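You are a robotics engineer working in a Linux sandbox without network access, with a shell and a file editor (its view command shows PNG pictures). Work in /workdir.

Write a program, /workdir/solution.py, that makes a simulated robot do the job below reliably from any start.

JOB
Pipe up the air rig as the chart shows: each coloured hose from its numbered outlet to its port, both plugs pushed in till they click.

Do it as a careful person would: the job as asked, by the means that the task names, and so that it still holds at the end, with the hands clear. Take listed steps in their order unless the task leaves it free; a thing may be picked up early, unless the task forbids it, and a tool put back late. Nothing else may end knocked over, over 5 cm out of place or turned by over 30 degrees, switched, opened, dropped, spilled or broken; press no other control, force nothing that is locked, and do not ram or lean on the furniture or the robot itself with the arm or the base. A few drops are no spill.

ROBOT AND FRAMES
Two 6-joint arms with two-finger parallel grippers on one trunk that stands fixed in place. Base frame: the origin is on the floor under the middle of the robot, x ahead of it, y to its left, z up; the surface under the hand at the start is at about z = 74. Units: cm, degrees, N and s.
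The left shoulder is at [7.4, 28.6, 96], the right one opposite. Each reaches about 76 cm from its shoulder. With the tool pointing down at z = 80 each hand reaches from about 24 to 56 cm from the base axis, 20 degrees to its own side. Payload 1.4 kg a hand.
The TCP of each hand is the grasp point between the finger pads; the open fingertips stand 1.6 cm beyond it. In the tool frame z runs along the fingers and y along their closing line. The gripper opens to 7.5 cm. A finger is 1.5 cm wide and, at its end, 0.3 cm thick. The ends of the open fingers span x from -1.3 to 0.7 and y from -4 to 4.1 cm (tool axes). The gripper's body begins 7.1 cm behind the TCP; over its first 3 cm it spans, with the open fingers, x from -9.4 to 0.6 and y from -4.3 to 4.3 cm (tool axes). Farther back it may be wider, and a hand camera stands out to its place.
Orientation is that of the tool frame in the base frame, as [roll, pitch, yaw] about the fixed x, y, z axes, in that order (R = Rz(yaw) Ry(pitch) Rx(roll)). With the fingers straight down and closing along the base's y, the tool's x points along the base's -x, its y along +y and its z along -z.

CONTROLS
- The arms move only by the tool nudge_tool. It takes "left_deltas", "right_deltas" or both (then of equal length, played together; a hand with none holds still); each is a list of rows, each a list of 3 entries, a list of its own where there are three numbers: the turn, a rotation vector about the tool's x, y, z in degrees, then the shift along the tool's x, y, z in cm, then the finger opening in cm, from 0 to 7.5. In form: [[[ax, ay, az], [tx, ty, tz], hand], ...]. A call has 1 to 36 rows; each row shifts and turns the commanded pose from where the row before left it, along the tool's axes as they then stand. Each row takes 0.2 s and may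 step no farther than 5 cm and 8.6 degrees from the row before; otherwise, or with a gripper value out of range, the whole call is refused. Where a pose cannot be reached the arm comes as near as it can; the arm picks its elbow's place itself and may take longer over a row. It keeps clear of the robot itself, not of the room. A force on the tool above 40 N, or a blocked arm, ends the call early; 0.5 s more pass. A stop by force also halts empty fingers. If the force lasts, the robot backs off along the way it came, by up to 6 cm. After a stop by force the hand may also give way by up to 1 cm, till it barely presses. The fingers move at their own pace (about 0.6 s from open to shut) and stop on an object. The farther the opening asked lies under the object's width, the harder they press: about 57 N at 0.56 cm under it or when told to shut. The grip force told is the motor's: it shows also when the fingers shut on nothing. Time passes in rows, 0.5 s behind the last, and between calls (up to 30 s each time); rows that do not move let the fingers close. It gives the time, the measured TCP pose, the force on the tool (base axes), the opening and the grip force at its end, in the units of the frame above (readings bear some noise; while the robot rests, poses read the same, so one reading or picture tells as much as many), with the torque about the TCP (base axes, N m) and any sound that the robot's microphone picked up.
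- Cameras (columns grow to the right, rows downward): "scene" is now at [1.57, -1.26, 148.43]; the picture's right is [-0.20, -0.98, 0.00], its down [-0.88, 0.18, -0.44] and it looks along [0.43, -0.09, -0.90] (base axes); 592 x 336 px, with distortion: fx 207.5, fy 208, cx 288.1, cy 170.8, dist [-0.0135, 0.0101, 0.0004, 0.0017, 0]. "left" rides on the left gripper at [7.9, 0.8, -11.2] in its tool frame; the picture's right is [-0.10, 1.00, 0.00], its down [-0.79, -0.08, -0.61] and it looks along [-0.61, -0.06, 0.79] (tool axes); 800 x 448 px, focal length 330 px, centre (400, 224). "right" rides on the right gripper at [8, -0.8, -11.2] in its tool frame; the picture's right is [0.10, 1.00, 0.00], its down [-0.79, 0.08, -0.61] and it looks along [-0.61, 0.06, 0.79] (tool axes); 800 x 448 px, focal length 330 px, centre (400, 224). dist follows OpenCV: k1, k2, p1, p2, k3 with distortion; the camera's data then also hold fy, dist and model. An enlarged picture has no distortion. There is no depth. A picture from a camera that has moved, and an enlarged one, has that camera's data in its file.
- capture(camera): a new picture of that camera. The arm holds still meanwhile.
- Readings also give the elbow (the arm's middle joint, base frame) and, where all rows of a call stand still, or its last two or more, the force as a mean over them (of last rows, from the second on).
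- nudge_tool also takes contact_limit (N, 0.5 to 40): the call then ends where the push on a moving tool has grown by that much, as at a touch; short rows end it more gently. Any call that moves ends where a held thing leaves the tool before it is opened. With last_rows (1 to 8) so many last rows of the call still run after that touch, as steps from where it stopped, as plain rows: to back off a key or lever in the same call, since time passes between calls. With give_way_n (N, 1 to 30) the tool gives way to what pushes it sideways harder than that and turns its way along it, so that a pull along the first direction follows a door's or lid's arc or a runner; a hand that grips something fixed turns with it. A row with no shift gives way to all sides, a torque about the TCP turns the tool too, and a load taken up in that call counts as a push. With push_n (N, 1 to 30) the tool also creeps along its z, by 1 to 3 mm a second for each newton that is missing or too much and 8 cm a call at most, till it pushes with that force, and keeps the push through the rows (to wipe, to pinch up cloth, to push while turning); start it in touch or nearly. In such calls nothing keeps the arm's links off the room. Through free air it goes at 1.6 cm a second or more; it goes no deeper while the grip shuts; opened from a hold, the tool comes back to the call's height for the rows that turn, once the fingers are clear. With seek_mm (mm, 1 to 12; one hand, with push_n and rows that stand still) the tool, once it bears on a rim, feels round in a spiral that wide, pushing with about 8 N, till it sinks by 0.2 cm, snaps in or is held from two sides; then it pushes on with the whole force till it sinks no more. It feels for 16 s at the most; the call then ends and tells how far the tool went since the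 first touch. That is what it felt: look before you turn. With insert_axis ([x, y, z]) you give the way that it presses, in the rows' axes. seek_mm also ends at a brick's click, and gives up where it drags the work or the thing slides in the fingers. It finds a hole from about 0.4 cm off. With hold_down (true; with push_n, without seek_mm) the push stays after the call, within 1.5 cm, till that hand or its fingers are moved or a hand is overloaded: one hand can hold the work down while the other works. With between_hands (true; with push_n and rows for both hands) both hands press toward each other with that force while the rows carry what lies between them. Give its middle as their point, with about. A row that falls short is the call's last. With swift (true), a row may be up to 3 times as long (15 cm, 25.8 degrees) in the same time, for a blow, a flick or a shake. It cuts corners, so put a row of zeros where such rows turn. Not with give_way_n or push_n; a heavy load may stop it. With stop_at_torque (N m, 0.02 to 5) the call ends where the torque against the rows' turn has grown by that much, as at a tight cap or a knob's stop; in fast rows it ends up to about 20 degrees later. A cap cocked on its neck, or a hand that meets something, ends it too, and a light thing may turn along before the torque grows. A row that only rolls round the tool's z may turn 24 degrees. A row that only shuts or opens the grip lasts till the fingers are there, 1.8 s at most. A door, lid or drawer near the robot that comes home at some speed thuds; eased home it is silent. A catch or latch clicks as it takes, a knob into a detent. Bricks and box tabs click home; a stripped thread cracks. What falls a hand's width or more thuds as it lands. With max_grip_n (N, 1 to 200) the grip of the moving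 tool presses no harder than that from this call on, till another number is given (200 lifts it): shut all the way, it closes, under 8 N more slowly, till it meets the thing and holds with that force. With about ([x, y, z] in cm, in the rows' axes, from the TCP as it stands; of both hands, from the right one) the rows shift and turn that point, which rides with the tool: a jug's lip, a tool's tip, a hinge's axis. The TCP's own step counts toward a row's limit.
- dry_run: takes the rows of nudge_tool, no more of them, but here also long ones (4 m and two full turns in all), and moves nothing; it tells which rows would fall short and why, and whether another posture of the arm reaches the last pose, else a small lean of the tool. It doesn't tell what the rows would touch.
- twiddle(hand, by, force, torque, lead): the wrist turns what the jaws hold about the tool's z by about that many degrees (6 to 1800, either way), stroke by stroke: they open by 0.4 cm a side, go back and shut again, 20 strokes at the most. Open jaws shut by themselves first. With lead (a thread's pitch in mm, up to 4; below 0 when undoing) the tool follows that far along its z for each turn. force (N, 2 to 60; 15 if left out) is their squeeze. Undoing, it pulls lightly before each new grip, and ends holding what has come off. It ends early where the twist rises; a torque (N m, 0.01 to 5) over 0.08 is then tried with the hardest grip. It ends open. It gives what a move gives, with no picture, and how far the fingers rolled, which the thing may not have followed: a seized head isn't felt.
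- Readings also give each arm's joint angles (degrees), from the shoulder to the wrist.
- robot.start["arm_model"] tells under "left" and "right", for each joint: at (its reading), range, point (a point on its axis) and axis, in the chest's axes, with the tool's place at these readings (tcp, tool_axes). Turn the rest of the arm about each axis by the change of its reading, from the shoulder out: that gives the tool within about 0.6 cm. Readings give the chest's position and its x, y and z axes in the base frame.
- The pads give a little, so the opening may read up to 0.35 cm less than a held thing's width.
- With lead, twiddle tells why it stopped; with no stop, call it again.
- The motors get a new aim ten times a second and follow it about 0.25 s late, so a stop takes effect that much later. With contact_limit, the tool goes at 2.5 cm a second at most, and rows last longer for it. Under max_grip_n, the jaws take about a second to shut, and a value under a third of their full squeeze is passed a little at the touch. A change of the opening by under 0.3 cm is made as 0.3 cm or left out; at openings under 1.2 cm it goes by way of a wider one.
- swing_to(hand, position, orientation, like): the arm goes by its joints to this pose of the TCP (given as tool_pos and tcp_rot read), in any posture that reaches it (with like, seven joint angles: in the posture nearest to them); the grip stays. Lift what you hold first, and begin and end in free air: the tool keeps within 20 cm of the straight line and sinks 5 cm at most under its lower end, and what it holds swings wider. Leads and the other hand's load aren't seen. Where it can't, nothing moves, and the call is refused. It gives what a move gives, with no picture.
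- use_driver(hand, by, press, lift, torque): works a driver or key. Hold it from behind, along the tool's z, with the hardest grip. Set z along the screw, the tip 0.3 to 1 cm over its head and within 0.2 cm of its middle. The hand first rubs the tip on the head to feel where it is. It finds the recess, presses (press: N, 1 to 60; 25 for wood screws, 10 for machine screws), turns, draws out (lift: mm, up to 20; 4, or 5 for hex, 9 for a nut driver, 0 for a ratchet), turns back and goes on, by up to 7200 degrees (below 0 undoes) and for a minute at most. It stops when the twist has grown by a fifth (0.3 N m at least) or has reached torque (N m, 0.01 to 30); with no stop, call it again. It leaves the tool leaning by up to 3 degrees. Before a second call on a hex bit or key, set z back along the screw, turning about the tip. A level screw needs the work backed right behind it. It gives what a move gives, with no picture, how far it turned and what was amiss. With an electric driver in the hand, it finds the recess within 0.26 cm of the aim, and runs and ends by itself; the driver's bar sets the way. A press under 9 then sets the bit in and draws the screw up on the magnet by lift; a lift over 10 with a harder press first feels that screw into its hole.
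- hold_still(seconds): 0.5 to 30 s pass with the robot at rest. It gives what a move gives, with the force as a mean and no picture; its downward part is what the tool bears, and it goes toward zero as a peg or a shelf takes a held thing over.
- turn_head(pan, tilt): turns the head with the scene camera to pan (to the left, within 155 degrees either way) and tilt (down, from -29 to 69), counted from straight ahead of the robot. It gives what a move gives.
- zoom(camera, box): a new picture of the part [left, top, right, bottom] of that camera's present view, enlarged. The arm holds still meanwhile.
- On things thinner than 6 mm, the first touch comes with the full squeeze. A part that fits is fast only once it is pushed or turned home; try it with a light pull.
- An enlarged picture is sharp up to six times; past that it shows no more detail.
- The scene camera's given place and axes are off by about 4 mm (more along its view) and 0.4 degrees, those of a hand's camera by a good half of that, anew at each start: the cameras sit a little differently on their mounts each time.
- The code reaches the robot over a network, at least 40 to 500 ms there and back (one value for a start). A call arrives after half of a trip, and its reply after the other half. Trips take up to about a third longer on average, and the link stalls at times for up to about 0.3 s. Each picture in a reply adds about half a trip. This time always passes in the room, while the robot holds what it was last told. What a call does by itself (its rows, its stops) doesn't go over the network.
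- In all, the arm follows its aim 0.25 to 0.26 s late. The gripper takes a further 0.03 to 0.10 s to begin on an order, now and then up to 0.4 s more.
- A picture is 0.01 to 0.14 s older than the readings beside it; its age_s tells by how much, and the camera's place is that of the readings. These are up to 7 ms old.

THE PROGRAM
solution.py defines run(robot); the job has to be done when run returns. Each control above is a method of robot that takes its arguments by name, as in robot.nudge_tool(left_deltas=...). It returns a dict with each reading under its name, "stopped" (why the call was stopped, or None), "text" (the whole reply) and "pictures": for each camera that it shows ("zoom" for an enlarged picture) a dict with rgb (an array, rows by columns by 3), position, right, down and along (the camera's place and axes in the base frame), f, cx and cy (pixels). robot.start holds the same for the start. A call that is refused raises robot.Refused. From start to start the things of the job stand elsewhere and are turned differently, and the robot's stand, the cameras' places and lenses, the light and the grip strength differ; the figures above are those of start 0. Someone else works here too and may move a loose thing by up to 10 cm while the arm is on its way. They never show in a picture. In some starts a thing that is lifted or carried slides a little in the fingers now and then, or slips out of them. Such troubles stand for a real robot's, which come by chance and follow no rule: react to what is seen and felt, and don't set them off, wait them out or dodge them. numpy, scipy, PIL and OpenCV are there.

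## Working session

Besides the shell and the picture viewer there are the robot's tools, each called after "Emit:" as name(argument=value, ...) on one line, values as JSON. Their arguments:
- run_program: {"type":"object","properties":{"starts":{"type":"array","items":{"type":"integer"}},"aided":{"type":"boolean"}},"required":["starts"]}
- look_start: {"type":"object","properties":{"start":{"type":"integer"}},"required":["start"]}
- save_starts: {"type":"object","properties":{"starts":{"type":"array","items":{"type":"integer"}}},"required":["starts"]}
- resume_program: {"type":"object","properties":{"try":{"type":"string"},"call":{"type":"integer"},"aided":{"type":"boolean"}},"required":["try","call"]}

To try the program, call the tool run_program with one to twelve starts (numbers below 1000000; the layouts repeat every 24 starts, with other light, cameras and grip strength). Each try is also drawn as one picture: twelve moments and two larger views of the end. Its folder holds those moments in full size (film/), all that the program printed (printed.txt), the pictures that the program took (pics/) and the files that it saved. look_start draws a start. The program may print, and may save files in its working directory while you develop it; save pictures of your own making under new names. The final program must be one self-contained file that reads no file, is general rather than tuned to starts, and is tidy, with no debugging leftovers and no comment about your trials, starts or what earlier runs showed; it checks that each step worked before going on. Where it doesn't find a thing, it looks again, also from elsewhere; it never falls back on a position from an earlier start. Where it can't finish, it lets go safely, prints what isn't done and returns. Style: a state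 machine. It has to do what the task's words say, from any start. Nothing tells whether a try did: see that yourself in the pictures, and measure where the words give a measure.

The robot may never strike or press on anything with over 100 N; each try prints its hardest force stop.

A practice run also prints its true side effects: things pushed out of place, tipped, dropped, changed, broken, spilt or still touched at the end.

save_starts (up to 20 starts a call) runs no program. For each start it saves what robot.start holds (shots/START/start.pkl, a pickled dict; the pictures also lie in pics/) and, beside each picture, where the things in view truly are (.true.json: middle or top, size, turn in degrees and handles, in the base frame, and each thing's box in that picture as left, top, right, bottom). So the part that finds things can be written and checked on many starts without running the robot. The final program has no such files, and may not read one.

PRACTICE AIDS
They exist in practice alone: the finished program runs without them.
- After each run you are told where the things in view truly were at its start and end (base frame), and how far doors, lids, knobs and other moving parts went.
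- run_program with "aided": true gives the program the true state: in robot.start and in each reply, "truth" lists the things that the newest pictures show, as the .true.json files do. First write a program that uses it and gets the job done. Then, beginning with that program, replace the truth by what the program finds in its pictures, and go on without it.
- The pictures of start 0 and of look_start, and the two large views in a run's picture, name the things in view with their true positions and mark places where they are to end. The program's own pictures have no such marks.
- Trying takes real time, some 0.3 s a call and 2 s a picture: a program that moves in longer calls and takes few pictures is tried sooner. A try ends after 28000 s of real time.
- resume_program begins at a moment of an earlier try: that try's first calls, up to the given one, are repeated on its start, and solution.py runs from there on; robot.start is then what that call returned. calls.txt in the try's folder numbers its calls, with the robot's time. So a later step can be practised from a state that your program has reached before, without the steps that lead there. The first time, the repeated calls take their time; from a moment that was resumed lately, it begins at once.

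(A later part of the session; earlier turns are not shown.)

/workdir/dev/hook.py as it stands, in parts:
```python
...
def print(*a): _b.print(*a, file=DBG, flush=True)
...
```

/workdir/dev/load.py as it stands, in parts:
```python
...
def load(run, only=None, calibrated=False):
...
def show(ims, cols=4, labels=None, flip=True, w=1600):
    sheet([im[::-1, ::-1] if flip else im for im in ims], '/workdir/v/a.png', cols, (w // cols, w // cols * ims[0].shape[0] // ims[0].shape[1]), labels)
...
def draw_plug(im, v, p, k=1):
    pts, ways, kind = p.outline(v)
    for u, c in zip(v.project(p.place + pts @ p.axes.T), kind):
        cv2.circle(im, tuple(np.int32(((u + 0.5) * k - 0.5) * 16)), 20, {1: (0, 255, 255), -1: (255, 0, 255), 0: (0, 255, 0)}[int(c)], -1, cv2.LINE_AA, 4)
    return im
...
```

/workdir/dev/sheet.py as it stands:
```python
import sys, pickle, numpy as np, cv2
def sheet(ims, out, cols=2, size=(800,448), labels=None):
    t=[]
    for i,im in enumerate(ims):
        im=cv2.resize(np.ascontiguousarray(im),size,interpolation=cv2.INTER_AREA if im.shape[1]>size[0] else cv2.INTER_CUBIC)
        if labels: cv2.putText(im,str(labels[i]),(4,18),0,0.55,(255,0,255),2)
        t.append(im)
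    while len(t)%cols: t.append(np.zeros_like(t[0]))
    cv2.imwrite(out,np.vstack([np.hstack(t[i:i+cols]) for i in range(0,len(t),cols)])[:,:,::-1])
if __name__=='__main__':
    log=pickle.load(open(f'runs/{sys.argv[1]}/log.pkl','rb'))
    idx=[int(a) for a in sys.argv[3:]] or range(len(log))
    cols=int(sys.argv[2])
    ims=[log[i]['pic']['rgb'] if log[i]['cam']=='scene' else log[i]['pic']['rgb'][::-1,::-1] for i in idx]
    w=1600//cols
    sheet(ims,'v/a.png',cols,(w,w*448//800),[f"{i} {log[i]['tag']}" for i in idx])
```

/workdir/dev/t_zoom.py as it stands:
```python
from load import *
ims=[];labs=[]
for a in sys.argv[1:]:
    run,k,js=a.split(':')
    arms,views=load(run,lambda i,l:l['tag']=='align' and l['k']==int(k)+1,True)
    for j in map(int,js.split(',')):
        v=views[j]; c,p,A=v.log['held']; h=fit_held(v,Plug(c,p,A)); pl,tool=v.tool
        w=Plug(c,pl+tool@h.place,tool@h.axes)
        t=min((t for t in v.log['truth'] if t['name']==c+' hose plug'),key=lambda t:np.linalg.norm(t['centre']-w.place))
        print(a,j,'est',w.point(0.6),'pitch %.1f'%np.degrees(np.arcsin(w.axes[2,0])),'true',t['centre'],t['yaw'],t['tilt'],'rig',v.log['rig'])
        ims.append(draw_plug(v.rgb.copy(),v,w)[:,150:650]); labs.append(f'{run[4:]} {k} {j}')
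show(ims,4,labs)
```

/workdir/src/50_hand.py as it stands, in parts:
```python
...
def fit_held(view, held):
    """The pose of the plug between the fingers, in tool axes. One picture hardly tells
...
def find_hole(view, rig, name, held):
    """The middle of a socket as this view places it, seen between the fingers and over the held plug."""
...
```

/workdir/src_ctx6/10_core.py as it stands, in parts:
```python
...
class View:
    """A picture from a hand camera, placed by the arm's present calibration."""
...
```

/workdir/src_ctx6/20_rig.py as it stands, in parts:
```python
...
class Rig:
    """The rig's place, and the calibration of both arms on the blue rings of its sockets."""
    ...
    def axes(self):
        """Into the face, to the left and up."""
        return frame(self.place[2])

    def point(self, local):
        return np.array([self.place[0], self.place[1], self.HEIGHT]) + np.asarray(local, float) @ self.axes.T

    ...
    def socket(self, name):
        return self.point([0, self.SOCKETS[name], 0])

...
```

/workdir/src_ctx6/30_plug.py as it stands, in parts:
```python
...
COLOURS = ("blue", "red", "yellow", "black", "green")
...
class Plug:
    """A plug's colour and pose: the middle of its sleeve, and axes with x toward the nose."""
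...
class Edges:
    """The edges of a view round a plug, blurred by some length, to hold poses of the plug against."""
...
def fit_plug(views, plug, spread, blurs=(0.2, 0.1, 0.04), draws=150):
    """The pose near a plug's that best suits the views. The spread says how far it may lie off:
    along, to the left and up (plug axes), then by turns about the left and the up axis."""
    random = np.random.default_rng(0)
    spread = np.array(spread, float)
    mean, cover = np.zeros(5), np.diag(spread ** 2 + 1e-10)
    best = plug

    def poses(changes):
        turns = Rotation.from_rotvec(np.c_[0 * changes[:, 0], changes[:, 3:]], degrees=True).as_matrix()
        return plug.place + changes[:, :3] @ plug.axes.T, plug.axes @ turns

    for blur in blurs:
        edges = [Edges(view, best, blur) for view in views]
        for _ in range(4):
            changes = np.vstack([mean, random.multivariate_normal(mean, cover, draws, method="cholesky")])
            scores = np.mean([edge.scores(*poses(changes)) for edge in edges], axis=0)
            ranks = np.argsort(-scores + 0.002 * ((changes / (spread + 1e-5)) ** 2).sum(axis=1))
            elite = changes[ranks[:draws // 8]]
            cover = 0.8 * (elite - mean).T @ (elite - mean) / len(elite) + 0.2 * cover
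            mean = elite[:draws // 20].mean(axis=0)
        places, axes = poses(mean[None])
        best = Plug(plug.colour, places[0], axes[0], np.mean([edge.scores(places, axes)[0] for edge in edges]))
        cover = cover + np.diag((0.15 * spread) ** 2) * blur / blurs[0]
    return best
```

```bash
cd /workdir/dev && cat load.py | head -80 && OMP_NUM_THREADS=1 python t_zoom.py 030_start21:3:0 030_start21:4:0,1 030_start21:5:0,2 030_start21:6:0 030_start21:8:0,1 030_start21:9:0,1,2 030_start21:10:0
```

```text
import glob, json, pickle, sys, numpy as np, cv2
np.set_printoptions(precision=2, suppress=True, linewidth=200)
exec(''.join(open(f).read() for f in sorted(glob.glob('/workdir/src/*.py'))))
from sheet import sheet
class Fake:
    def __init__(s, start): s.start = start
def load(run, only=None, calibrated=False):
    d = pickle.load(open(f'/workdir/runs/{run}/log.pkl', 'rb'))
    arms = {s: Arm(Fake(d['start']), s) for s in SIDES}; views = []
    files = sorted((f[:-4] for f in glob.glob(f'/workdir/runs/{run}/pics/*.png') if '/000_' not in f), key=lambda f: int(f.split('/')[-1].split('_')[0]))
    if len(files) != len(d['log']): print('!! pictures', len(files), 'log', len(d['log']))
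    for i, (l, f) in enumerate(zip(d['log'], files)):
        if only is not None and not only(i, l): continue
        pic = json.load(open(f + '.json'))
        pic['rgb'] = cv2.imread(f + '.png')[:, :, ::-1]
        a = arms[l['side']]; a.read(l['reply'])
        if calibrated: a.offset, a.mount, a.base, a.gains, a.q = l['offset'], l['mount'], l['base'], l['gains'], l['q']
        v = View(a, pic); v.log = l; v.i = i; views.append(v)
    return arms, views
def show(ims, cols=4, labels=None, flip=True, w=1600):
    sheet([im[::-1, ::-1] if flip else im for im in ims], '/workdir/v/a.png', cols, (w // cols, w // cols * ims[0].shape[0] // ims[0].shape[1]), labels)
def true_plugs(views):
    T = {}
    for v in views:
        for t in v.log['truth'] or []:
            if 'plug' in t['name']: T[t['name'], tuple(t['centre'])] = t
    return list(T.values())
def draw_plug(im, v, p, k=1):
    pts, ways, kind = p.outline(v)
    for u, c in zip(v.project(p.place + pts @ p.axes.T), kind):
        cv2.circle(im, tuple(np.int32(((u + 0.5) * k - 0.5) * 16)), 20, {1: (0, 255, 255), -1: (255, 0, 255), 0: (0, 255, 0)}[int(c)], -1, cv2.LINE_AA, 4)
    return im
def tplug(t):
    A = frame(t['yaw'] + 90); return Plug(t['name'].split()[0], np.array(t['centre']) - 0.6 * A[:, 0] + [0, 0, 0.05], A)
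030_start21:3:0 0 est [42.68 12.97 77.45] pitch -0.4 true [43.9, 13.1, 77.5] -90.0 90 rig [47.3   5.41 -0.11]
030_start21:4:0,1 0 est [43.08 18.55 77.64] pitch 2.6 true [43.8, 18.7, 77.7] -90.0 85 rig [47.3   5.41 -0.11]
030_start21:4:0,1 1 est [43.35 18.72 77.57] pitch 1.1 true [44.0, 18.9, 77.7] -90.0 82 rig [47.3   5.41 -0.11]
030_start21:5:0,2 0 est [43.37 18.48 77.67] pitch 1.3 true [44.0, 18.6, 77.8] -90.0 82 rig [47.3   5.41 -0.11]
030_start21:5:0,2 2 est [42.97 18.65 77.15] pitch -14.0 true [44.6, 18.7, 76.9] -91.0 74 rig [47.3   5.41 -0.11]
030_start21:6:0 0 est [42.87 18.53 77.62] pitch 2.8 true [43.5, 18.7, 77.7] -90.0 83 rig [47.3   5.41 -0.11]
030_start21:8:0,1 0 est [43.07 18.54 77.59] pitch -2.6 true [43.9, 18.7, 77.8] -90.0 84 rig [47.3   5.41 -0.11]
030_start21:8:0,1 1 est [43.23 18.74 77.52] pitch -0.3 true [44.0, 18.9, 77.7] -91.0 87 rig [47.3   5.41 -0.11]
030_start21:9:0,1,2 0 est [42.94 18.55 77.73] pitch 2.4 true [43.7, 18.7, 77.8] -90.0 85 rig [47.3   5.41 -0.11]
030_start21:9:0,1,2 1 est [43.19 18.61 77.21] pitch -7.5 true [44.5, 18.7, 77.2] -91.0 82 rig [47.3   5.41 -0.11]
030_start21:9:0,1,2 2 est [43.45 18.64 77.77] pitch -0.2 true [44.5, 18.7, 77.9] -90.0 90 rig [47.3   5.41 -0.11]
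030_start21:10:0 0 est [42.73  9.29 77.49] pitch -0.1 true [43.9, 9.5, 77.5] -90.0 90 rig [47.3   5.41 -0.11]
```

View /workdir/v/a.png

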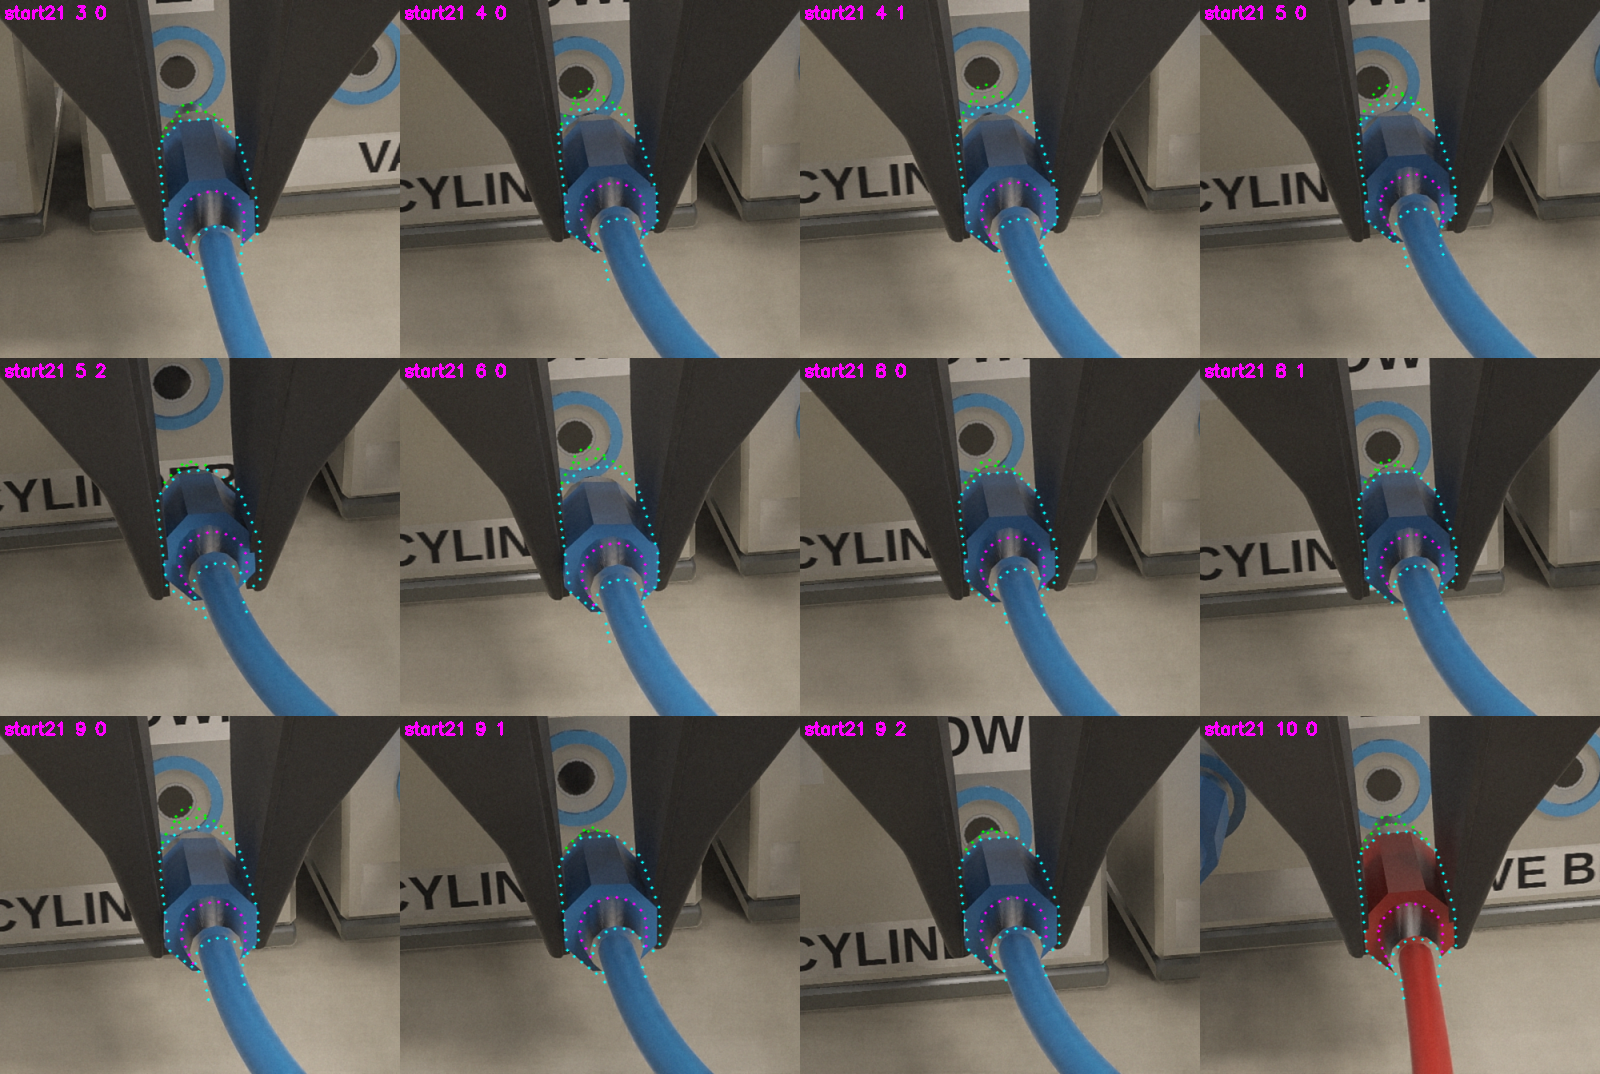

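```bash
cd /workdir/dev && cat > mk_held.py <<'E'
from load import *
import os
out=[]
for run in sorted(os.listdir('/workdir/runs')):
    if run[:3] < '024' or not os.path.exists(f'/workdir/runs/{run}/log.pkl'): continue
    try: arms,views=load(run,lambda i,l:l['tag']=='align',True)
    except Exception as e: print(run,e); continue
    last=None
    for v in views:
        l=v.log
        if not l['truth'] or not l['held']: continue
        c,p,A=l['held']; pl,tool=v.tool; w=pl+tool@p
        ts=[t for t in l['truth'] if t['name']==c+' hose plug']
        if not ts: continue
        t=min(ts,key=lambda t:np.linalg.norm(t['centre']-w))
        if np.linalg.norm(t['centre']-w)>3: continue
        j=0 if last is None or last[0]!=l['k'] else last[1]+1; last=(l['k'],j)
        out.append(dict(run=run,k=l['k']-1,j=j,i=v.i,colour=c,p=p,A=A,t=t,socket=l['socket'],rig=l['rig'],jpg=cv2.imencode('.png',v.rgb)[1],
          view={k:x for k,x in v.__dict__.items() if k not in('rgb','arm','log','smooth')},gains=l['gains'].copy(),side=l['side']))
print(len(out)); pickle.dump(out,open('held.pkl','wb'))
E
OMP_NUM_THREADS=1 python mk_held.py; ls -la held.pkl; df -h /workdir | tail -1; du -sh ../runs
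```

```text
485
-rw-r--r-- 1 agent agent 221990616 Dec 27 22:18 held.pkl
/dev/vda        252G  7.6G   74G  10% /
5.8G	../runs
```

```bash
cd /workdir/dev && cat > e_held.py <<'E'
from load import *
class A: pass
def cases(sel=lambda d:True):
    for d in pickle.load(open('held.pkl','rb')):
        if not sel(d): continue
        v=View.__new__(View); v.__dict__.update(d['view']); v.rgb=cv2.imdecode(d['jpg'],1); v.smooth=None; v.arm=A(); v.arm.gains=d['gains']
        rig=Rig({}); rig.place=d['rig']; t=d['t']
        mouth=np.array([48.6+5*round((d['rig'][0]-48.0)/5), -4.41+5*round((d['rig'][1]+4.41)/5)+Rig.SOCKETS[d['socket']],77.55])
        pitch=t['tilt']-90.
        d['true']=np.array(t['centre'])-mouth; d['pitch']=pitch
        yield d,v,rig
def measure(d,v,rig,h):
    pl,tool=v.tool; w=Plug(h.colour,pl+tool@h.place,tool@h.axes)
    hole,sc=find_hole(v,rig,d['socket'],h)
    if hole is None or sc<.6: hole=rig.socket(d['socket'])
    e=(w.point(0.6)-hole)@rig.axes-d['true']; dp=np.degrees(np.arcsin(w.axes[2,0]))-d['pitch']
    return w,np.r_[e,dp,e[2]+2.43*np.radians(dp),h.score,d['pitch']]
if __name__=='__main__':
    R=[]
    for d,v,rig in cases():
        h=fit_held(v,Plug(d['colour'],d['p'],d['A'])); w,e=measure(d,v,rig,h); R.append((d['run'],d['k'],d['j'],d['colour'],d['side'],e,h.place))
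    pickle.dump(R,open('e0.pkl','wb'))
    for c in COLOURS:
        E=np.array([r[5] for r in R if r[3]==c and r[2]==0]); print(c,len(E),'med',np.median(E,0),'sd',E.std(0),'bad pitch',(abs(E[:,3])>4).sum())
    for r in R:
        if r[2]==0 and abs(r[5][3])>3.5: print(*r)
E
time OMP_NUM_THREADS=1 python e_held.py
```

```text
blue 69 med [ 0.05 -0.06  0.07  0.31  0.08  0.44  0.  ] sd [0.24 0.09 0.15 2.91 0.19 0.07 2.19] bad pitch 11
red 60 med [ 0.06 -0.04  0.07 -0.02  0.08  0.44  0.  ] sd [0.19 0.04 0.08 0.85 0.08 0.04 1.38] bad pitch 0
yellow 69 med [ 0.14 -0.03  0.03  0.65  0.05  0.47  0.  ] sd [0.38 0.05 0.18 1.85 0.19 0.07 3.72] bad pitch 7
black 61 med [ 0.07 -0.05  0.02  1.42  0.08  0.32  0.  ] sd [0.23 0.05 0.1  1.08 0.07 0.03 2.48] bad pitch 1
green 57 med [ 0.02 -0.    0.1  -0.48  0.08  0.31  0.  ] sd [0.15 0.04 0.07 1.1  0.09 0.04 0.61] bad pitch 1
027_start1 9 0 yellow right [  1.47  -0.02  -0.63   6.21  -0.36   0.45 -15.  ] [0.58 0.04 0.73]
027_start1 11 0 yellow right [ 1.18  0.12 -0.77 -5.24 -0.99  0.47 -2.  ] [0.38 0.05 0.82]
027_start11 11 0 yellow right [  1.05   0.04  -0.37   4.63  -0.17   0.47 -14.  ] [-0.29  0.05  1.25]
027_start9 2 0 blue left [ 0.01 -0.06  0.24  6.05  0.49  0.32 -1.  ] [-0.01 -0.04  1.06]
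027_start9 3 0 blue left [-0.05 -0.02  0.17  4.28  0.35  0.33  0.  ] [ 0.04 -0.03  1.01]
027_start9 9 0 yellow left [ 0.25 -0.1   0.15  7.2   0.45  0.34  0.  ] [-0.31 -0.06  1.36]
029_start10 6 0 blue left [ 0.05 -0.07  0.28  7.21  0.58  0.31  0.  ] [-0.24 -0.03  1.25]
029_start10 7 0 blue left [-0.39 -0.13  0.19  3.72  0.35  0.3   0.  ] [ 0.03 -0.03  1.  ]
029_start10 15 0 yellow right [ 0.26 -0.   -0.05  4.15  0.12  0.43 -6.  ] [0.18 0.04 0.94]
029_start10 16 0 green right [-0.09  0.02  0.25  5.77  0.49  0.22  0.  ] [-0.15  0.05  1.17]
029_start16 9 0 black left [  1.04  -0.05  -0.34   5.07  -0.12   0.3  -12.  ] [-0.29 -0.06  1.25]
029_start2 7 0 black left [-0.59 -0.01  0.35 -3.5   0.2   0.39  5.  ] [ 0.37 -0.    0.89]
029_start9 2 0 blue left [-0.03 -0.06  0.34  8.3   0.69  0.33  0.  ] [-0.1  -0.02  1.11]
029_start9 3 0 blue left [ 0.1  -0.02  0.3   8.9   0.68  0.36  0.  ] [-0.1  -0.04  1.11]
030_start18 26 0 yellow right [ 0.15 -0.04  0.    3.89  0.17  0.43 -3.  ] [-0.47 -0.07  1.39]
030_start20 17 0 yellow left [ 1.11 -0.08 -0.26  4.08 -0.08  0.45 -3.  ] [-0.8  -0.04  1.65]
030_start21 4 0 blue left [ 0.55 -0.08  0.07  7.58  0.39  0.37 -5.  ] [-0.33 -0.06  1.28]
030_start21 5 0 blue left [ 0.64 -0.08 -0.    9.32  0.39  0.38 -8.  ] [-0.56 -0.04  1.4 ]
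030_start21 6 0 blue left [ 0.64 -0.12  0.06  9.77  0.47  0.36 -7.  ] [-0.27 -0.06  1.22]
030_start21 7 0 blue left [ 0.74 -0.06 -0.03  9.3   0.36  0.37 -7.  ] [-0.49 -0.06  1.36]
030_start21 9 0 blue left [ 0.51 -0.1   0.06  7.36  0.37  0.38 -5.  ] [-0.24 -0.05  1.22]
030_start22 8 0 blue right [ 0.23  0.27  1.08 -4.36  0.9   0.1  -6.  ] [-0.19 -0.1   1.16]
030_start23 9 0 yellow left [ 0.08 -0.1   0.2   4.38  0.38  0.42  0.  ] [-0.42 -0.03  1.35]
030_start23 15 0 green right [-0.68 -0.08  0.28  3.56  0.44  0.21  0.  ] [-0.4   0.01  1.33]
real	0m48.763s
user	0m46.860s
sys	0m1.888s
```

```bash
cd /workdir/dev && cat > e_join.py <<'E'
import re,pickle,numpy as np,matplotlib
R=pickle.load(open('e0.pkl','rb'))
np.set_printoptions(precision=2, suppress=True, linewidth=200)
D={}
for run in sorted({r[0] for r in R}):
    k=j=None
    for l in open(f'/workdir/runs/{run}/dbg.txt'):
        m=re.match(r'#(\d+) ',l)
        if m: k=int(m[1]); j=-1
        if l.startswith('  held'): j+=1; D[run,k,j]=dict(F=[])
        m=re.match(r'    poke \d \[(.*?)\]',l)
        if m and (run,k,j) in D: D[run,k,j]['poke']=np.array(m[1].split(),float)
        m=re.match(r'    F (\d+) \[(.*?)\] \[(.*?)\] (STOP)? ?(SNAP)?.*-> \[(.*?)\]',l)
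        if m and (run,k,j) in D: D[run,k,j]['F'].append((int(m[1]),bool(m[5]),np.array(m[6].split(),float)))
rows=[]
for r in R:
    d=D.get(r[:3])
    if not d or len(d['F'])<2 or d['F'][1][0]<20: continue
    n=next((i for i,f in enumerate(d['F']) if f[1]),9)
    rows.append((r[5][3],d['F'][0][2][2],n,r[5][0],d['F'][1][2][0],r[5][2],r[5][6],r[6][0],r[6][2],r[:5]))
rows.sort(key=lambda x:x[0])
X=np.array([x[:9] for x in rows]); print(len(X))
for lo,hi in((-20,-3),(-3,-1),(-1,1),(1,2),(2,3),(3,4),(4,6),(6,20)):
    s=X[(X[:,0]>=lo)&(X[:,0]<hi)]
    if len(s): print(lo,hi,len(s),'z',s[:,1].mean().round(2),s[:,1].std().round(2),'first',(s[:,2]<=1).sum(),'later',((s[:,2]>1)&(s[:,2]<9)).sum(),'never',(s[:,2]==9).sum())
print('dp z n ex depth ez truepitch px pz')
for x in rows:
    if x[2]>1 or abs(x[0])>3.5: print(np.array(x[:9]),*x[9])
E
python e_join.py
```

```text
Traceback (most recent call last):
  File "/workdir/dev/e_join.py", line 1, in <module>
    import re,pickle,numpy as np,matplotlib
ModuleNotFoundError: No module named 'matplotlib'
```

```bash
cd /workdir/dev && sed -i 's/,matplotlib//' e_join.py && python e_join.py
```

```text
332
-3 -1 14 z 0.15 0.07 first 11 later 2 never 1
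-1 1 207 z 0.16 0.06 first 191 later 6 never 10
1 2 65 z 0.19 0.08 first 54 later 6 never 5
2 3 23 z 0.21 0.09 first 10 later 2 never 11
3 4 12 z 0.31 0.16 first 0 later 1 never 11
4 6 3 z 0.39 0.17 first 0 later 0 never 3
6 20 8 z 0.34 0.44 first 0 later 0 never 8
dp z n ex depth ez truepitch px pz
[-1.65  0.04  3.    0.04  0.96  0.03  0.    0.08  0.82] 029_start2 10 3 black right
[-1.28  0.11  2.   -0.09  0.93  0.13  0.    0.25  0.95] 026_start5 5 0 black right
[-1.27 -0.05  9.   -0.53  0.35  0.07 -3.   -0.04  1.07] 030_start18 10 1 black left
[-0.99  0.13  2.    0.01  1.33  0.03  0.    0.35  0.94] 027_start4 14 1 green right
[-0.73  0.17  2.    0.24  1.23 -0.01  1.   -0.61  1.45] 026_start13 12 0 green right
[-0.65  0.11  2.   -0.19  0.64  0.19 -6.    0.01  1.13] 029_start10 16 1 green right
[-0.41  0.19  9.   -0.09  0.75  0.13 -1.    0.12  1.09] 027_start8 5 1 red left
[-0.37  0.12  2.    0.06  1.02  0.02 -1.   -0.31  1.29] 029_start10 17 0 green right
[-0.36  0.19  2.   -0.44  0.53  0.17 -1.    0.04  0.98] 027_start7 14 0 green right
[-0.15  0.23  2.    0.14  1.13  0.07 -5.   -0.59  1.48] 029_start14 18 1 green right
[-0.13  0.42  9.    0.15  0.93  0.05  0.   -0.68  1.49] 029_start14 18 0 green right
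[-0.08  0.06  9.    0.33  1.33 -0.02  0.    1.1   0.52] 027_start1 8 2 yellow right
[-0.04  0.14  9.    0.11  1.57  0.01  0.   -0.06  1.15] 027_start7 11 0 yellow left
[  0.19   0.1    9.     0.18   1.31  -0.04 -15.     1.14   0.43] 027_start1 8 0 yellow right
[ 0.21  0.21  9.   -0.07  0.79  0.11 -1.    0.12  1.13] 027_start8 5 2 red left
[ 0.36  0.18  9.    0.06  0.87  0.1  -1.    0.03  1.22] 027_start8 5 3 red left
[ 0.58  0.24  9.   -0.13  0.72  0.13 -4.    0.13  1.05] 027_start8 5 0 red left
[ 0.73  0.17  9.    0.07  1.36  0.05  0.   -0.19  1.22] 027_start4 6 0 black left
[ 0.75  0.2   9.    0.02  1.31  0.05  0.   -0.26  1.27] 030_start4 7 0 black left
[ 1.03  0.16  9.    0.13  0.97  0.03 -2.    0.02  1.3 ] 027_start8 5 6 red left
[ 1.09  0.17  2.    0.06  0.89  0.11  0.   -0.14  1.2 ] 029_start14 4 0 red left
[ 1.28  0.2   9.    0.16  1.14 -0.   -1.   -0.41  1.48] 030_start23 9 2 yellow left
[ 1.3   0.23  3.    0.1   1.09 -0.04 -4.   -0.09  1.17] 030_start17 10 0 black left
[ 1.35  0.27  9.    0.08  0.97  0.03 -3.   -0.33  1.29] 030_start20 10 2 black left
[ 1.47  0.23  2.    0.15  1.3   0.06 -1.   -0.34  1.34] 029_start12 10 0 yellow left
[ 1.47  0.3   9.   -0.09  0.78  0.08  0.   -0.26  1.26] 026_start0 8 0 black left
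[ 1.57  0.22  2.    0.08  1.11 -0.01  0.   -0.44  1.36] 029_start9 8 0 black left
[ 1.7   0.28  3.    0.1   1.01  0.04 -2.   -0.4   1.36] 030_start20 9 1 black left
[ 1.76  0.19  2.    0.23  1.31  0.01 -4.   -0.45  1.37] 030_start21 13 0 black left
[ 1.83  0.26  9.    0.22  1.28  0.08 -1.   -0.28  1.23] 029_start15 11 1 yellow left
[ 2.09  0.06  9.    0.29  1.3  -0.03 -2.   -0.42  1.68] 024_start2 6 1 black left
[ 2.21  0.37  9.    1.05  0.95 -0.4  -2.   -0.28  1.87] 024_start2 11 2 yellow right
[ 2.21  0.19  2.    0.38  1.21  0.02 -2.    0.08  0.68] 027_start11 11 6 yellow right
[ 2.24  0.28  9.    0.22  1.16 -0.06 -1.   -0.28  1.43] 026_start5 0 1 black left
[ 2.42  0.39  9.    0.99  0.87 -0.38 -3.   -0.27  1.85] 024_start2 11 4 yellow right
[ 2.46  0.16  9.    0.31  1.29 -0.02  1.   -0.12  1.12] 029_start2 10 0 black right
[ 2.52  0.35  9.    1.04  0.97 -0.36 -2.   -0.3   1.87] 024_start2 11 3 yellow right
[ 2.66  0.15  2.    0.32  1.21 -0.07 -3.    0.2   0.92] 029_start10 15 2 yellow right
[ 2.69  0.2   9.    1.    0.93 -0.43 -3.   -0.32  1.89] 024_start2 11 1 yellow right
[ 2.69  0.11  9.    0.51  1.49 -0.05 -3.   -0.37  1.37] 030_start21 8 1 blue left
[ 2.74  0.17  9.    0.28  1.25 -0.03 -3.   -0.77  1.52] 030_start18 6 1 red right
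[ 2.89  0.36  9.    1.08  0.91 -0.44  1.   -0.3   1.89] 024_start2 11 0 yellow right
[ 2.97  0.32  9.    0.1   1.03  0.12 -2.   -0.33  1.39] 029_start2 6 1 black left
[ 3.02  0.19  9.    0.37  1.21 -0.08 -3.   -0.3   1.62] 029_start10 6 4 blue left
[ 3.05  0.24  9.    0.35  0.96 -0.01 -3.   -0.6   1.5 ] 029_start10 14 1 yellow right
[ 3.18  0.33  9.    0.22  0.99  0.08 -3.   -0.51  1.41] 030_start18 25 0 yellow right
[ 3.29  0.29  3.    0.02  0.91  0.13 -2.   -0.15  1.21] 027_start8 6 0 red left
[ 3.3   0.25  9.    0.08  0.99  0.06 -5.   -0.02  1.14] 027_start9 3 1 blue left
[ 3.39  0.12  9.    0.45  1.2  -0.1  -6.   -0.31  1.3 ] 030_start21 8 0 blue left
[ 3.59  0.34  9.    0.2   0.92 -0.03 -4.   -0.5   1.46] 030_start18 26 1 yellow right
[ 3.7   0.65  9.    1.19  1.25 -0.3  -4.   -0.82  1.69] 030_start20 17 1 yellow left
[ 3.8   0.24  9.    0.23  0.83  0.04 -4.   -0.51  1.45] 030_start18 25 2 yellow right
[ 3.85  0.12  9.    0.73  1.62 -0.13 -4.   -0.63  1.42] 030_start20 14 1 yellow left
[ 3.86  0.6   9.    1.05  1.03 -0.28  0.    1.09  0.29] 027_start1 9 1 yellow right
[ 3.89  0.31  9.    0.15  0.89  0.   -3.   -0.47  1.39] 030_start18 26 0 yellow right
[ 4.08  0.63  9.    1.11  1.2  -0.26 -3.   -0.8   1.65] 030_start20 17 0 yellow left
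[ 4.15  0.22  9.    0.26  1.18 -0.05 -6.    0.18  0.94] 029_start10 15 0 yellow right
[ 5.25  0.32  9.    0.39  0.99  0.04  3.   -1.15  2.11] 030_start23 15 2 green right
[  6.21   0.78   9.     1.47   1.7   -0.63 -15.     0.58   0.73] 027_start1 9 0 yellow right
[ 6.59 -0.79  9.    0.14  0.33  0.13 -9.    0.25  1.61] 030_start22 7 6 blue right
[ 7.58  0.42  9.    0.55  1.14  0.07 -5.   -0.33  1.28] 030_start21 4 0 blue left
[ 9.11  0.47  9.    0.63  1.14  0.02 -8.   -0.43  1.33] 030_start21 4 1 blue left
[ 9.3   0.44  9.    0.74  1.2  -0.03 -7.   -0.49  1.36] 030_start21 7 0 blue left
[ 9.43  0.49  9.    0.58  1.14  0.06 -9.   -0.41  1.32] 030_start21 7 1 blue left
[ 9.49  0.48  9.    0.7   1.13  0.02 -9.   -0.25  1.2 ] 030_start21 6 1 blue left
[ 9.77  0.43  9.    0.64  1.2   0.06 -7.   -0.27  1.22] 030_start21 6 0 blue left
```

```bash
cd /workdir/dev && cat > e_var.py <<'E'
from e_held import *
import multiprocessing as mp
C=list(cases(lambda d:d['j']==0 and d['run']>='026'))
def fit(view,held,spread,blurs=(0.2,0.1,0.04),draws=150):
    place, tool = view.tool
    guess = Plug(held.colour, place + tool @ held.place, tool @ held.axes)
    plug = fit_plug([view], guess, spread,blurs,draws)
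    return Plug(held.colour, (plug.place - place) @ tool, tool.T @ plug.axes, plug.score)
def one(a):
    E=[]
    for d,v,rig in C:
        h=fit(v,Plug(d['colour'],d['p'],d['A']),*a); E.append(measure(d,v,rig,h)[1]); v.smooth=None
    E=np.array(E); s=str(a)+'\n'
    for c in COLOURS:
        e=E[[d['colour']==c for d,_,_ in C]]; s+=f"  {c:7s}{len(e)} med {np.median(e,0)[:6]} mad {1.48*np.median(abs(e-np.median(e,0)),0)[:5]} dp>2.5 {(e[:,3]>2.5).sum()} <-2.5 {(e[:,3]<-2.5).sum()} tipz {(abs(e[:,4]-.08)>.25).sum()}\n"
    return s
for s in mp.Pool(2).map(one,[([0.4,0.05,0.03,3,0.8],),([0.4,0.05,0.03,6,0.8],),([0.4,0.05,0.15,5,0.8],),([0.4,0.05,0.15,5,0.8],(0.1,0.05,0.03),300)]): print(s)
E
time OMP_NUM_THREADS=1 python e_var.py
```

```text
([0.4, 0.05, 0.03, 3, 0.8],)
  blue   64 med [ 0.05 -0.06  0.08  0.26  0.08  0.44] mad [0.11 0.05 0.05 0.96 0.06] dp>2.5 12 <-2.5 1 tipz 13
  red    56 med [ 0.05 -0.04  0.07 -0.08  0.08  0.43] mad [0.11 0.04 0.05 0.56 0.04] dp>2.5 2 <-2.5 0 tipz 0
  yellow 64 med [ 0.14 -0.03  0.04  0.5   0.06  0.46] mad [0.15 0.04 0.07 1.06 0.06] dp>2.5 10 <-2.5 1 tipz 6
  black  57 med [ 0.07 -0.05  0.02  1.37  0.08  0.32] mad [0.18 0.05 0.07 0.5  0.07] dp>2.5 2 <-2.5 1 tipz 0
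  green  53 med [ 0.02 -0.    0.1  -0.48  0.07  0.31] mad [0.12 0.04 0.06 0.49 0.06] dp>2.5 2 <-2.5 0 tipz 2

([0.4, 0.05, 0.03, 6, 0.8],)
  blue   64 med [ 0.05 -0.05  0.08  0.11  0.08  0.44] mad [0.13 0.05 0.06 0.92 0.07] dp>2.5 13 <-2.5 1 tipz 13
  red    56 med [ 0.05 -0.04  0.07 -0.06  0.07  0.43] mad [0.1  0.04 0.06 0.5  0.04] dp>2.5 2 <-2.5 0 tipz 0
  yellow 64 med [ 0.13 -0.03  0.04  0.51  0.06  0.46] mad [0.14 0.05 0.06 0.99 0.06] dp>2.5 11 <-2.5 1 tipz 9
  black  57 med [ 0.04 -0.05  0.02  1.29  0.08  0.32] mad [0.16 0.05 0.08 0.54 0.07] dp>2.5 2 <-2.5 1 tipz 1
  green  53 med [ 0.02 -0.01  0.1  -0.48  0.07  0.31] mad [0.11 0.04 0.07 0.54 0.06] dp>2.5 2 <-2.5 0 tipz 2

([0.4, 0.05, 0.15, 5, 0.8],)
  blue   64 med [ 0.67 -0.07 -0.2   3.22 -0.06  0.5 ] mad [0.16 0.05 0.07 1.3  0.05] dp>2.5 47 <-2.5 1 tipz 5
  red    56 med [ 0.55 -0.06 -0.18  2.14 -0.09  0.48] mad [0.2  0.04 0.09 1.34 0.06] dp>2.5 18 <-2.5 0 tipz 4
  yellow 64 med [ 0.7  -0.05 -0.21  2.28 -0.1   0.51] mad [0.2  0.08 0.08 1.8  0.06] dp>2.5 24 <-2.5 1 tipz 8
  black  57 med [ 0.92 -0.07 -0.38  3.46 -0.22  0.41] mad [0.19 0.04 0.07 0.52 0.07] dp>2.5 52 <-2.5 0 tipz 42
  green  53 med [ 0.66  0.05 -0.2   1.5  -0.11  0.36] mad [0.14 0.04 0.06 1.06 0.05] dp>2.5 17 <-2.5 0 tipz 7

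([0.4, 0.05, 0.15, 5, 0.8], (0.1, 0.05, 0.03), 300)
  blue   64 med [ 0.73 -0.09 -0.23  3.42 -0.09  0.47] mad [0.19 0.05 0.07 0.92 0.06] dp>2.5 54 <-2.5 1 tipz 5
  red    56 med [ 0.59 -0.06 -0.19  2.44 -0.1   0.44] mad [0.27 0.04 0.13 1.8  0.06] dp>2.5 27 <-2.5 0 tipz 7
  yellow 64 med [ 0.8  -0.05 -0.25  2.53 -0.12  0.48] mad [0.28 0.08 0.1  2.03 0.06] dp>2.5 32 <-2.5 1 tipz 14
  black  57 med [ 0.96 -0.07 -0.38  3.68 -0.21  0.38] mad [0.19 0.05 0.09 0.76 0.07] dp>2.5 51 <-2.5 0 tipz 41
  green  53 med [ 0.66  0.05 -0.2   1.4  -0.12  0.33] mad [0.17 0.04 0.07 1.35 0.05] dp>2.5 20 <-2.5 0 tipz 8

real	1m1.823s
user	1m56.362s
sys	0m0.462s
```

```bash
cd /workdir/dev && cat > e_see.py <<'E'
from e_held import *
want=[a.split(':') for a in sys.argv[1:]]
ims=[];labs=[]
for d,v,rig in cases(lambda d:[d['run'],str(d['k']),str(d['j'])] in want):
    h=fit_held(v,Plug(d['colour'],d['p'],d['A'])); w,e=measure(d,v,rig,h); print(d['run'],d['k'],e,h.place,v.opening)
    im=np.uint8(np.clip((v.rgb/255.)**.6*255,0,255)); im=cv2.resize(im,None,fx=2,fy=2,interpolation=cv2.INTER_CUBIC)
    ims.append(draw_plug(im,v,w,2)[220:720,600:1100]); labs.append(f"{d['run']} {d['k']}")
show(ims,3,labs,w=1500)
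E
OMP_NUM_THREADS=1 python e_see.py 030_start21:3:0 030_start21:10:0 030_start18:26:0 030_start23:9:0 030_start20:17:0 030_start21:13:0
```

```text
030_start18 26 [ 0.15 -0.04  0.    3.89  0.17  0.43 -3.  ] [-0.47 -0.07  1.39] 1.25
030_start20 17 [ 1.11 -0.08 -0.26  4.08 -0.08  0.45 -3.  ] [-0.8  -0.04  1.65] 1.2
030_start21 3 [ 0.06 -0.04  0.04 -0.41  0.03  0.48  0.  ] [-0.05 -0.04  1.14] 1.17
030_start21 10 [ 0.12 -0.09  0.04 -0.14  0.03  0.43  0.  ] [-0.19 -0.01  1.23] 1.17
030_start21 13 [ 0.23 -0.08  0.01  1.76  0.08  0.31 -4.  ] [-0.45  0.    1.37] 1.17
030_start23 9 [ 0.08 -0.1   0.2   4.38  0.38  0.42  0.  ] [-0.42 -0.03  1.35] 1.15
```

View /workdir/v/a.png

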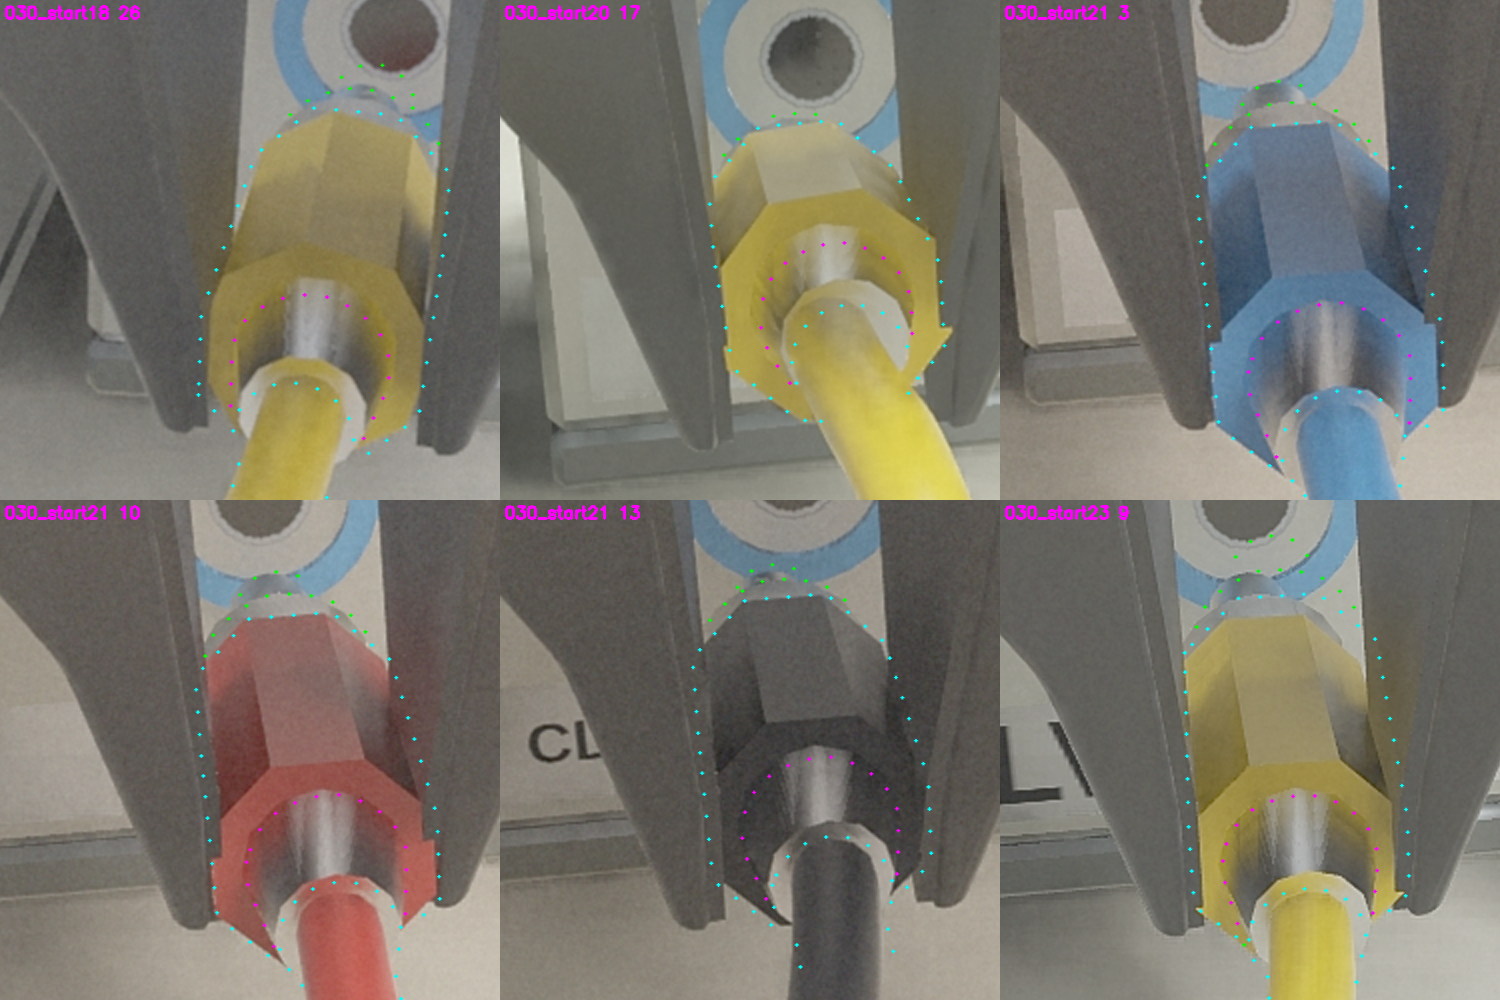

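```bash
cd /workdir/dev && cat > e_rim.py <<'E'
from e_held import *
import multiprocessing as mp, types
def fit_plug2(views, plug, spread, blurs=(0.2, 0.1, 0.04), draws=150, pen=0.002):
    random = np.random.default_rng(0)
    spread = np.array(spread, float)
    mean, cover = np.zeros(5), np.diag(spread ** 2 + 1e-10)
    best = plug
    def poses(changes):
        turns = Rotation.from_rotvec(np.c_[0 * changes[:, 0], changes[:, 3:]], degrees=True).as_matrix()
        return plug.place + changes[:, :3] @ plug.axes.T, plug.axes @ turns
    for blur in blurs:
        edges = [Edges(view, best, blur) for view in views]
        for _ in range(4):
            changes = np.vstack([mean, random.multivariate_normal(mean, cover, draws, method="cholesky")])
            scores = np.mean([edge.scores(*poses(changes)) for edge in edges], axis=0)
            ranks = np.argsort(-scores + pen * ((changes / (spread + 1e-5)) ** 2).sum(axis=1))
            elite = changes[ranks[:draws // 8]]
            cover = 0.8 * (elite - mean).T @ (elite - mean) / len(elite) + 0.2 * cover
            mean = elite[:draws // 20].mean(axis=0)
        places, axes = poses(mean[None])
        best = type(plug)(plug.colour, places[0], axes[0], np.mean([edge.scores(places, axes)[0] for edge in edges]))
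        cover = cover + np.diag((0.15 * spread) ** 2) * blur / blurs[0]
    return best
RIMS=[(-1.92,.25,0,80,1),(-1.92,.35,50,130,0),(-1.13,.47,0,35,-1),(-1.13,.64,0,50,1),(-1.13,.64,115,135,1),(1.13,.64,0,50,1),(1.63,.6,0,40,0),(2.9,.28,0,50,0)]
def rim_outline(rims,spacing=0.07):
    P,W,K=[],[],[]
    for x,r,a,b,k in rims:
        half=np.arange(np.radians(a)+spacing/r/2,np.radians(b),spacing/r); t=np.r_[half,-half]
        P.append(np.c_[0*t+x,r*np.sin(t),r*np.cos(t)]); W.append(np.c_[0*t,-np.cos(t),np.sin(t)]); K.append(0*t+k)
    return np.vstack(P),np.vstack(W),np.concatenate(K)
class Held(Plug):
    O=rim_outline(RIMS)
    def outline(self,view): return self.O
def fit(view,held,spread,blurs=(0.2,0.1,0.04),draws=150,pen=.002):
    place, tool = view.tool
    guess = Held(held.colour, place + tool @ held.place, tool @ held.axes)
    plug = fit_plug2([view], guess, spread,blurs,draws,pen)
    return Plug(held.colour, (plug.place - place) @ tool, tool.T @ plug.axes, plug.score)
def report(C,E,a=''):
    E=np.array(E); s=str(a)+'\n'
    for c in COLOURS:
        e=E[[d['colour']==c for d,_,_ in C]]; s+=f"  {c:7s}{len(e)} med {np.median(e,0)[:6]} mad {1.48*np.median(abs(e-np.median(e,0)),0)[:5]} dp>2.5 {(e[:,3]>2.5).sum()} <-2.5 {(e[:,3]<-2.5).sum()} tipz {(abs(e[:,4]-.08)>.25).sum()}\n"
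    return s
def one(a):
    E=[]
    for d,v,rig in C:
        h=fit(v,Plug(d['colour'],d['p'],d['A']),*a); E.append(measure(d,v,rig,h)[1]); v.smooth=None
    return report(C,E,a)
if __name__=='__main__':
    C=list(cases(lambda d:d['j']==0 and d['run']>='026'))
    for s in mp.Pool(2).map(one,[([0.4,0.05,0.03,5,0.8],),([0.4,0.05,0.03,5,0.8],(.1,.05,.025),300),([0.4,0.05,0.15,5,0.8],),([0.4,0.05,0.15,5,0.8],(0.1,0.05,0.025),300)]): print(s)
E
time OMP_NUM_THREADS=1 python e_rim.py
```

```text
([0.4, 0.05, 0.03, 5, 0.8],)
  blue   64 med [-0.02 -0.01  0.12 -0.44  0.1   0.5 ] mad [0.13 0.05 0.06 0.59 0.07] dp>2.5 8 <-2.5 2 tipz 7
  red    56 med [-0.01 -0.01  0.12 -0.56  0.1   0.48] mad [0.12 0.05 0.06 0.52 0.06] dp>2.5 0 <-2.5 0 tipz 0
  yellow 64 med [ 0.1  -0.01  0.08 -0.47  0.05  0.53] mad [0.15 0.03 0.06 0.57 0.06] dp>2.5 4 <-2.5 0 tipz 6
  black  57 med [ 0.09 -0.01  0.05 -0.14  0.04  0.49] mad [0.16 0.05 0.07 0.6  0.07] dp>2.5 1 <-2.5 1 tipz 1
  green  53 med [-0.03 -0.01  0.13 -0.91  0.09  0.43] mad [0.11 0.05 0.06 0.41 0.06] dp>2.5 0 <-2.5 0 tipz 0

([0.4, 0.05, 0.03, 5, 0.8], (0.1, 0.05, 0.025), 300)
  blue   64 med [-0.02 -0.01  0.12 -0.1   0.11  0.46] mad [0.15 0.05 0.06 0.55 0.06] dp>2.5 4 <-2.5 2 tipz 6
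  red    56 med [-0.01 -0.01  0.12 -0.2   0.12  0.44] mad [0.1  0.04 0.05 0.54 0.04] dp>2.5 1 <-2.5 0 tipz 1
  yellow 64 med [ 0.09 -0.01  0.08 -0.07  0.07  0.48] mad [0.16 0.03 0.06 0.65 0.07] dp>2.5 4 <-2.5 1 tipz 6
  black  57 med [ 0.09 -0.01  0.05  0.04  0.05  0.46] mad [0.16 0.04 0.06 0.53 0.06] dp>2.5 1 <-2.5 1 tipz 1
  green  53 med [-0.05 -0.01  0.14 -0.53  0.11  0.39] mad [0.1  0.04 0.07 0.49 0.05] dp>2.5 0 <-2.5 0 tipz 0

([0.4, 0.05, 0.15, 5, 0.8],)
  blue   64 med [-0.02 -0.01  0.12 -0.47  0.09  0.5 ] mad [0.08 0.04 0.06 0.64 0.07] dp>2.5 11 <-2.5 1 tipz 12
  red    56 med [-0.   -0.02  0.1  -0.5   0.08  0.48] mad [0.08 0.04 0.05 0.47 0.05] dp>2.5 0 <-2.5 0 tipz 0
  yellow 64 med [ 0.08 -0.01  0.08 -0.61  0.06  0.53] mad [0.09 0.03 0.05 0.64 0.05] dp>2.5 3 <-2.5 0 tipz 3
  black  57 med [ 0.13 -0.02  0.02 -0.04  0.02  0.5 ] mad [0.1  0.04 0.06 0.51 0.05] dp>2.5 0 <-2.5 1 tipz 1
  green  53 med [-0.   -0.01  0.12 -0.86  0.08  0.43] mad [0.08 0.05 0.04 0.42 0.05] dp>2.5 0 <-2.5 0 tipz 0

([0.4, 0.05, 0.15, 5, 0.8], (0.1, 0.05, 0.025), 300)
  blue   64 med [-0.01 -0.02  0.12 -0.19  0.11  0.47] mad [0.09 0.05 0.05 0.53 0.04] dp>2.5 4 <-2.5 1 tipz 6
  red    56 med [-0.02 -0.02  0.1  -0.13  0.1   0.44] mad [0.05 0.04 0.04 0.44 0.05] dp>2.5 0 <-2.5 0 tipz 0
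  yellow 64 med [ 0.05 -0.01  0.09 -0.08  0.07  0.48] mad [0.09 0.03 0.05 0.76 0.05] dp>2.5 3 <-2.5 0 tipz 3
  black  57 med [ 0.11 -0.01  0.05  0.13  0.04  0.46] mad [0.1  0.04 0.06 0.45 0.05] dp>2.5 1 <-2.5 0 tipz 1
  green  53 med [-0.05 -0.01  0.12 -0.51  0.11  0.39] mad [0.08 0.04 0.04 0.45 0.05] dp>2.5 0 <-2.5 0 tipz 0

real	1m0.773s
user	1m54.095s
sys	0m0.441s
```

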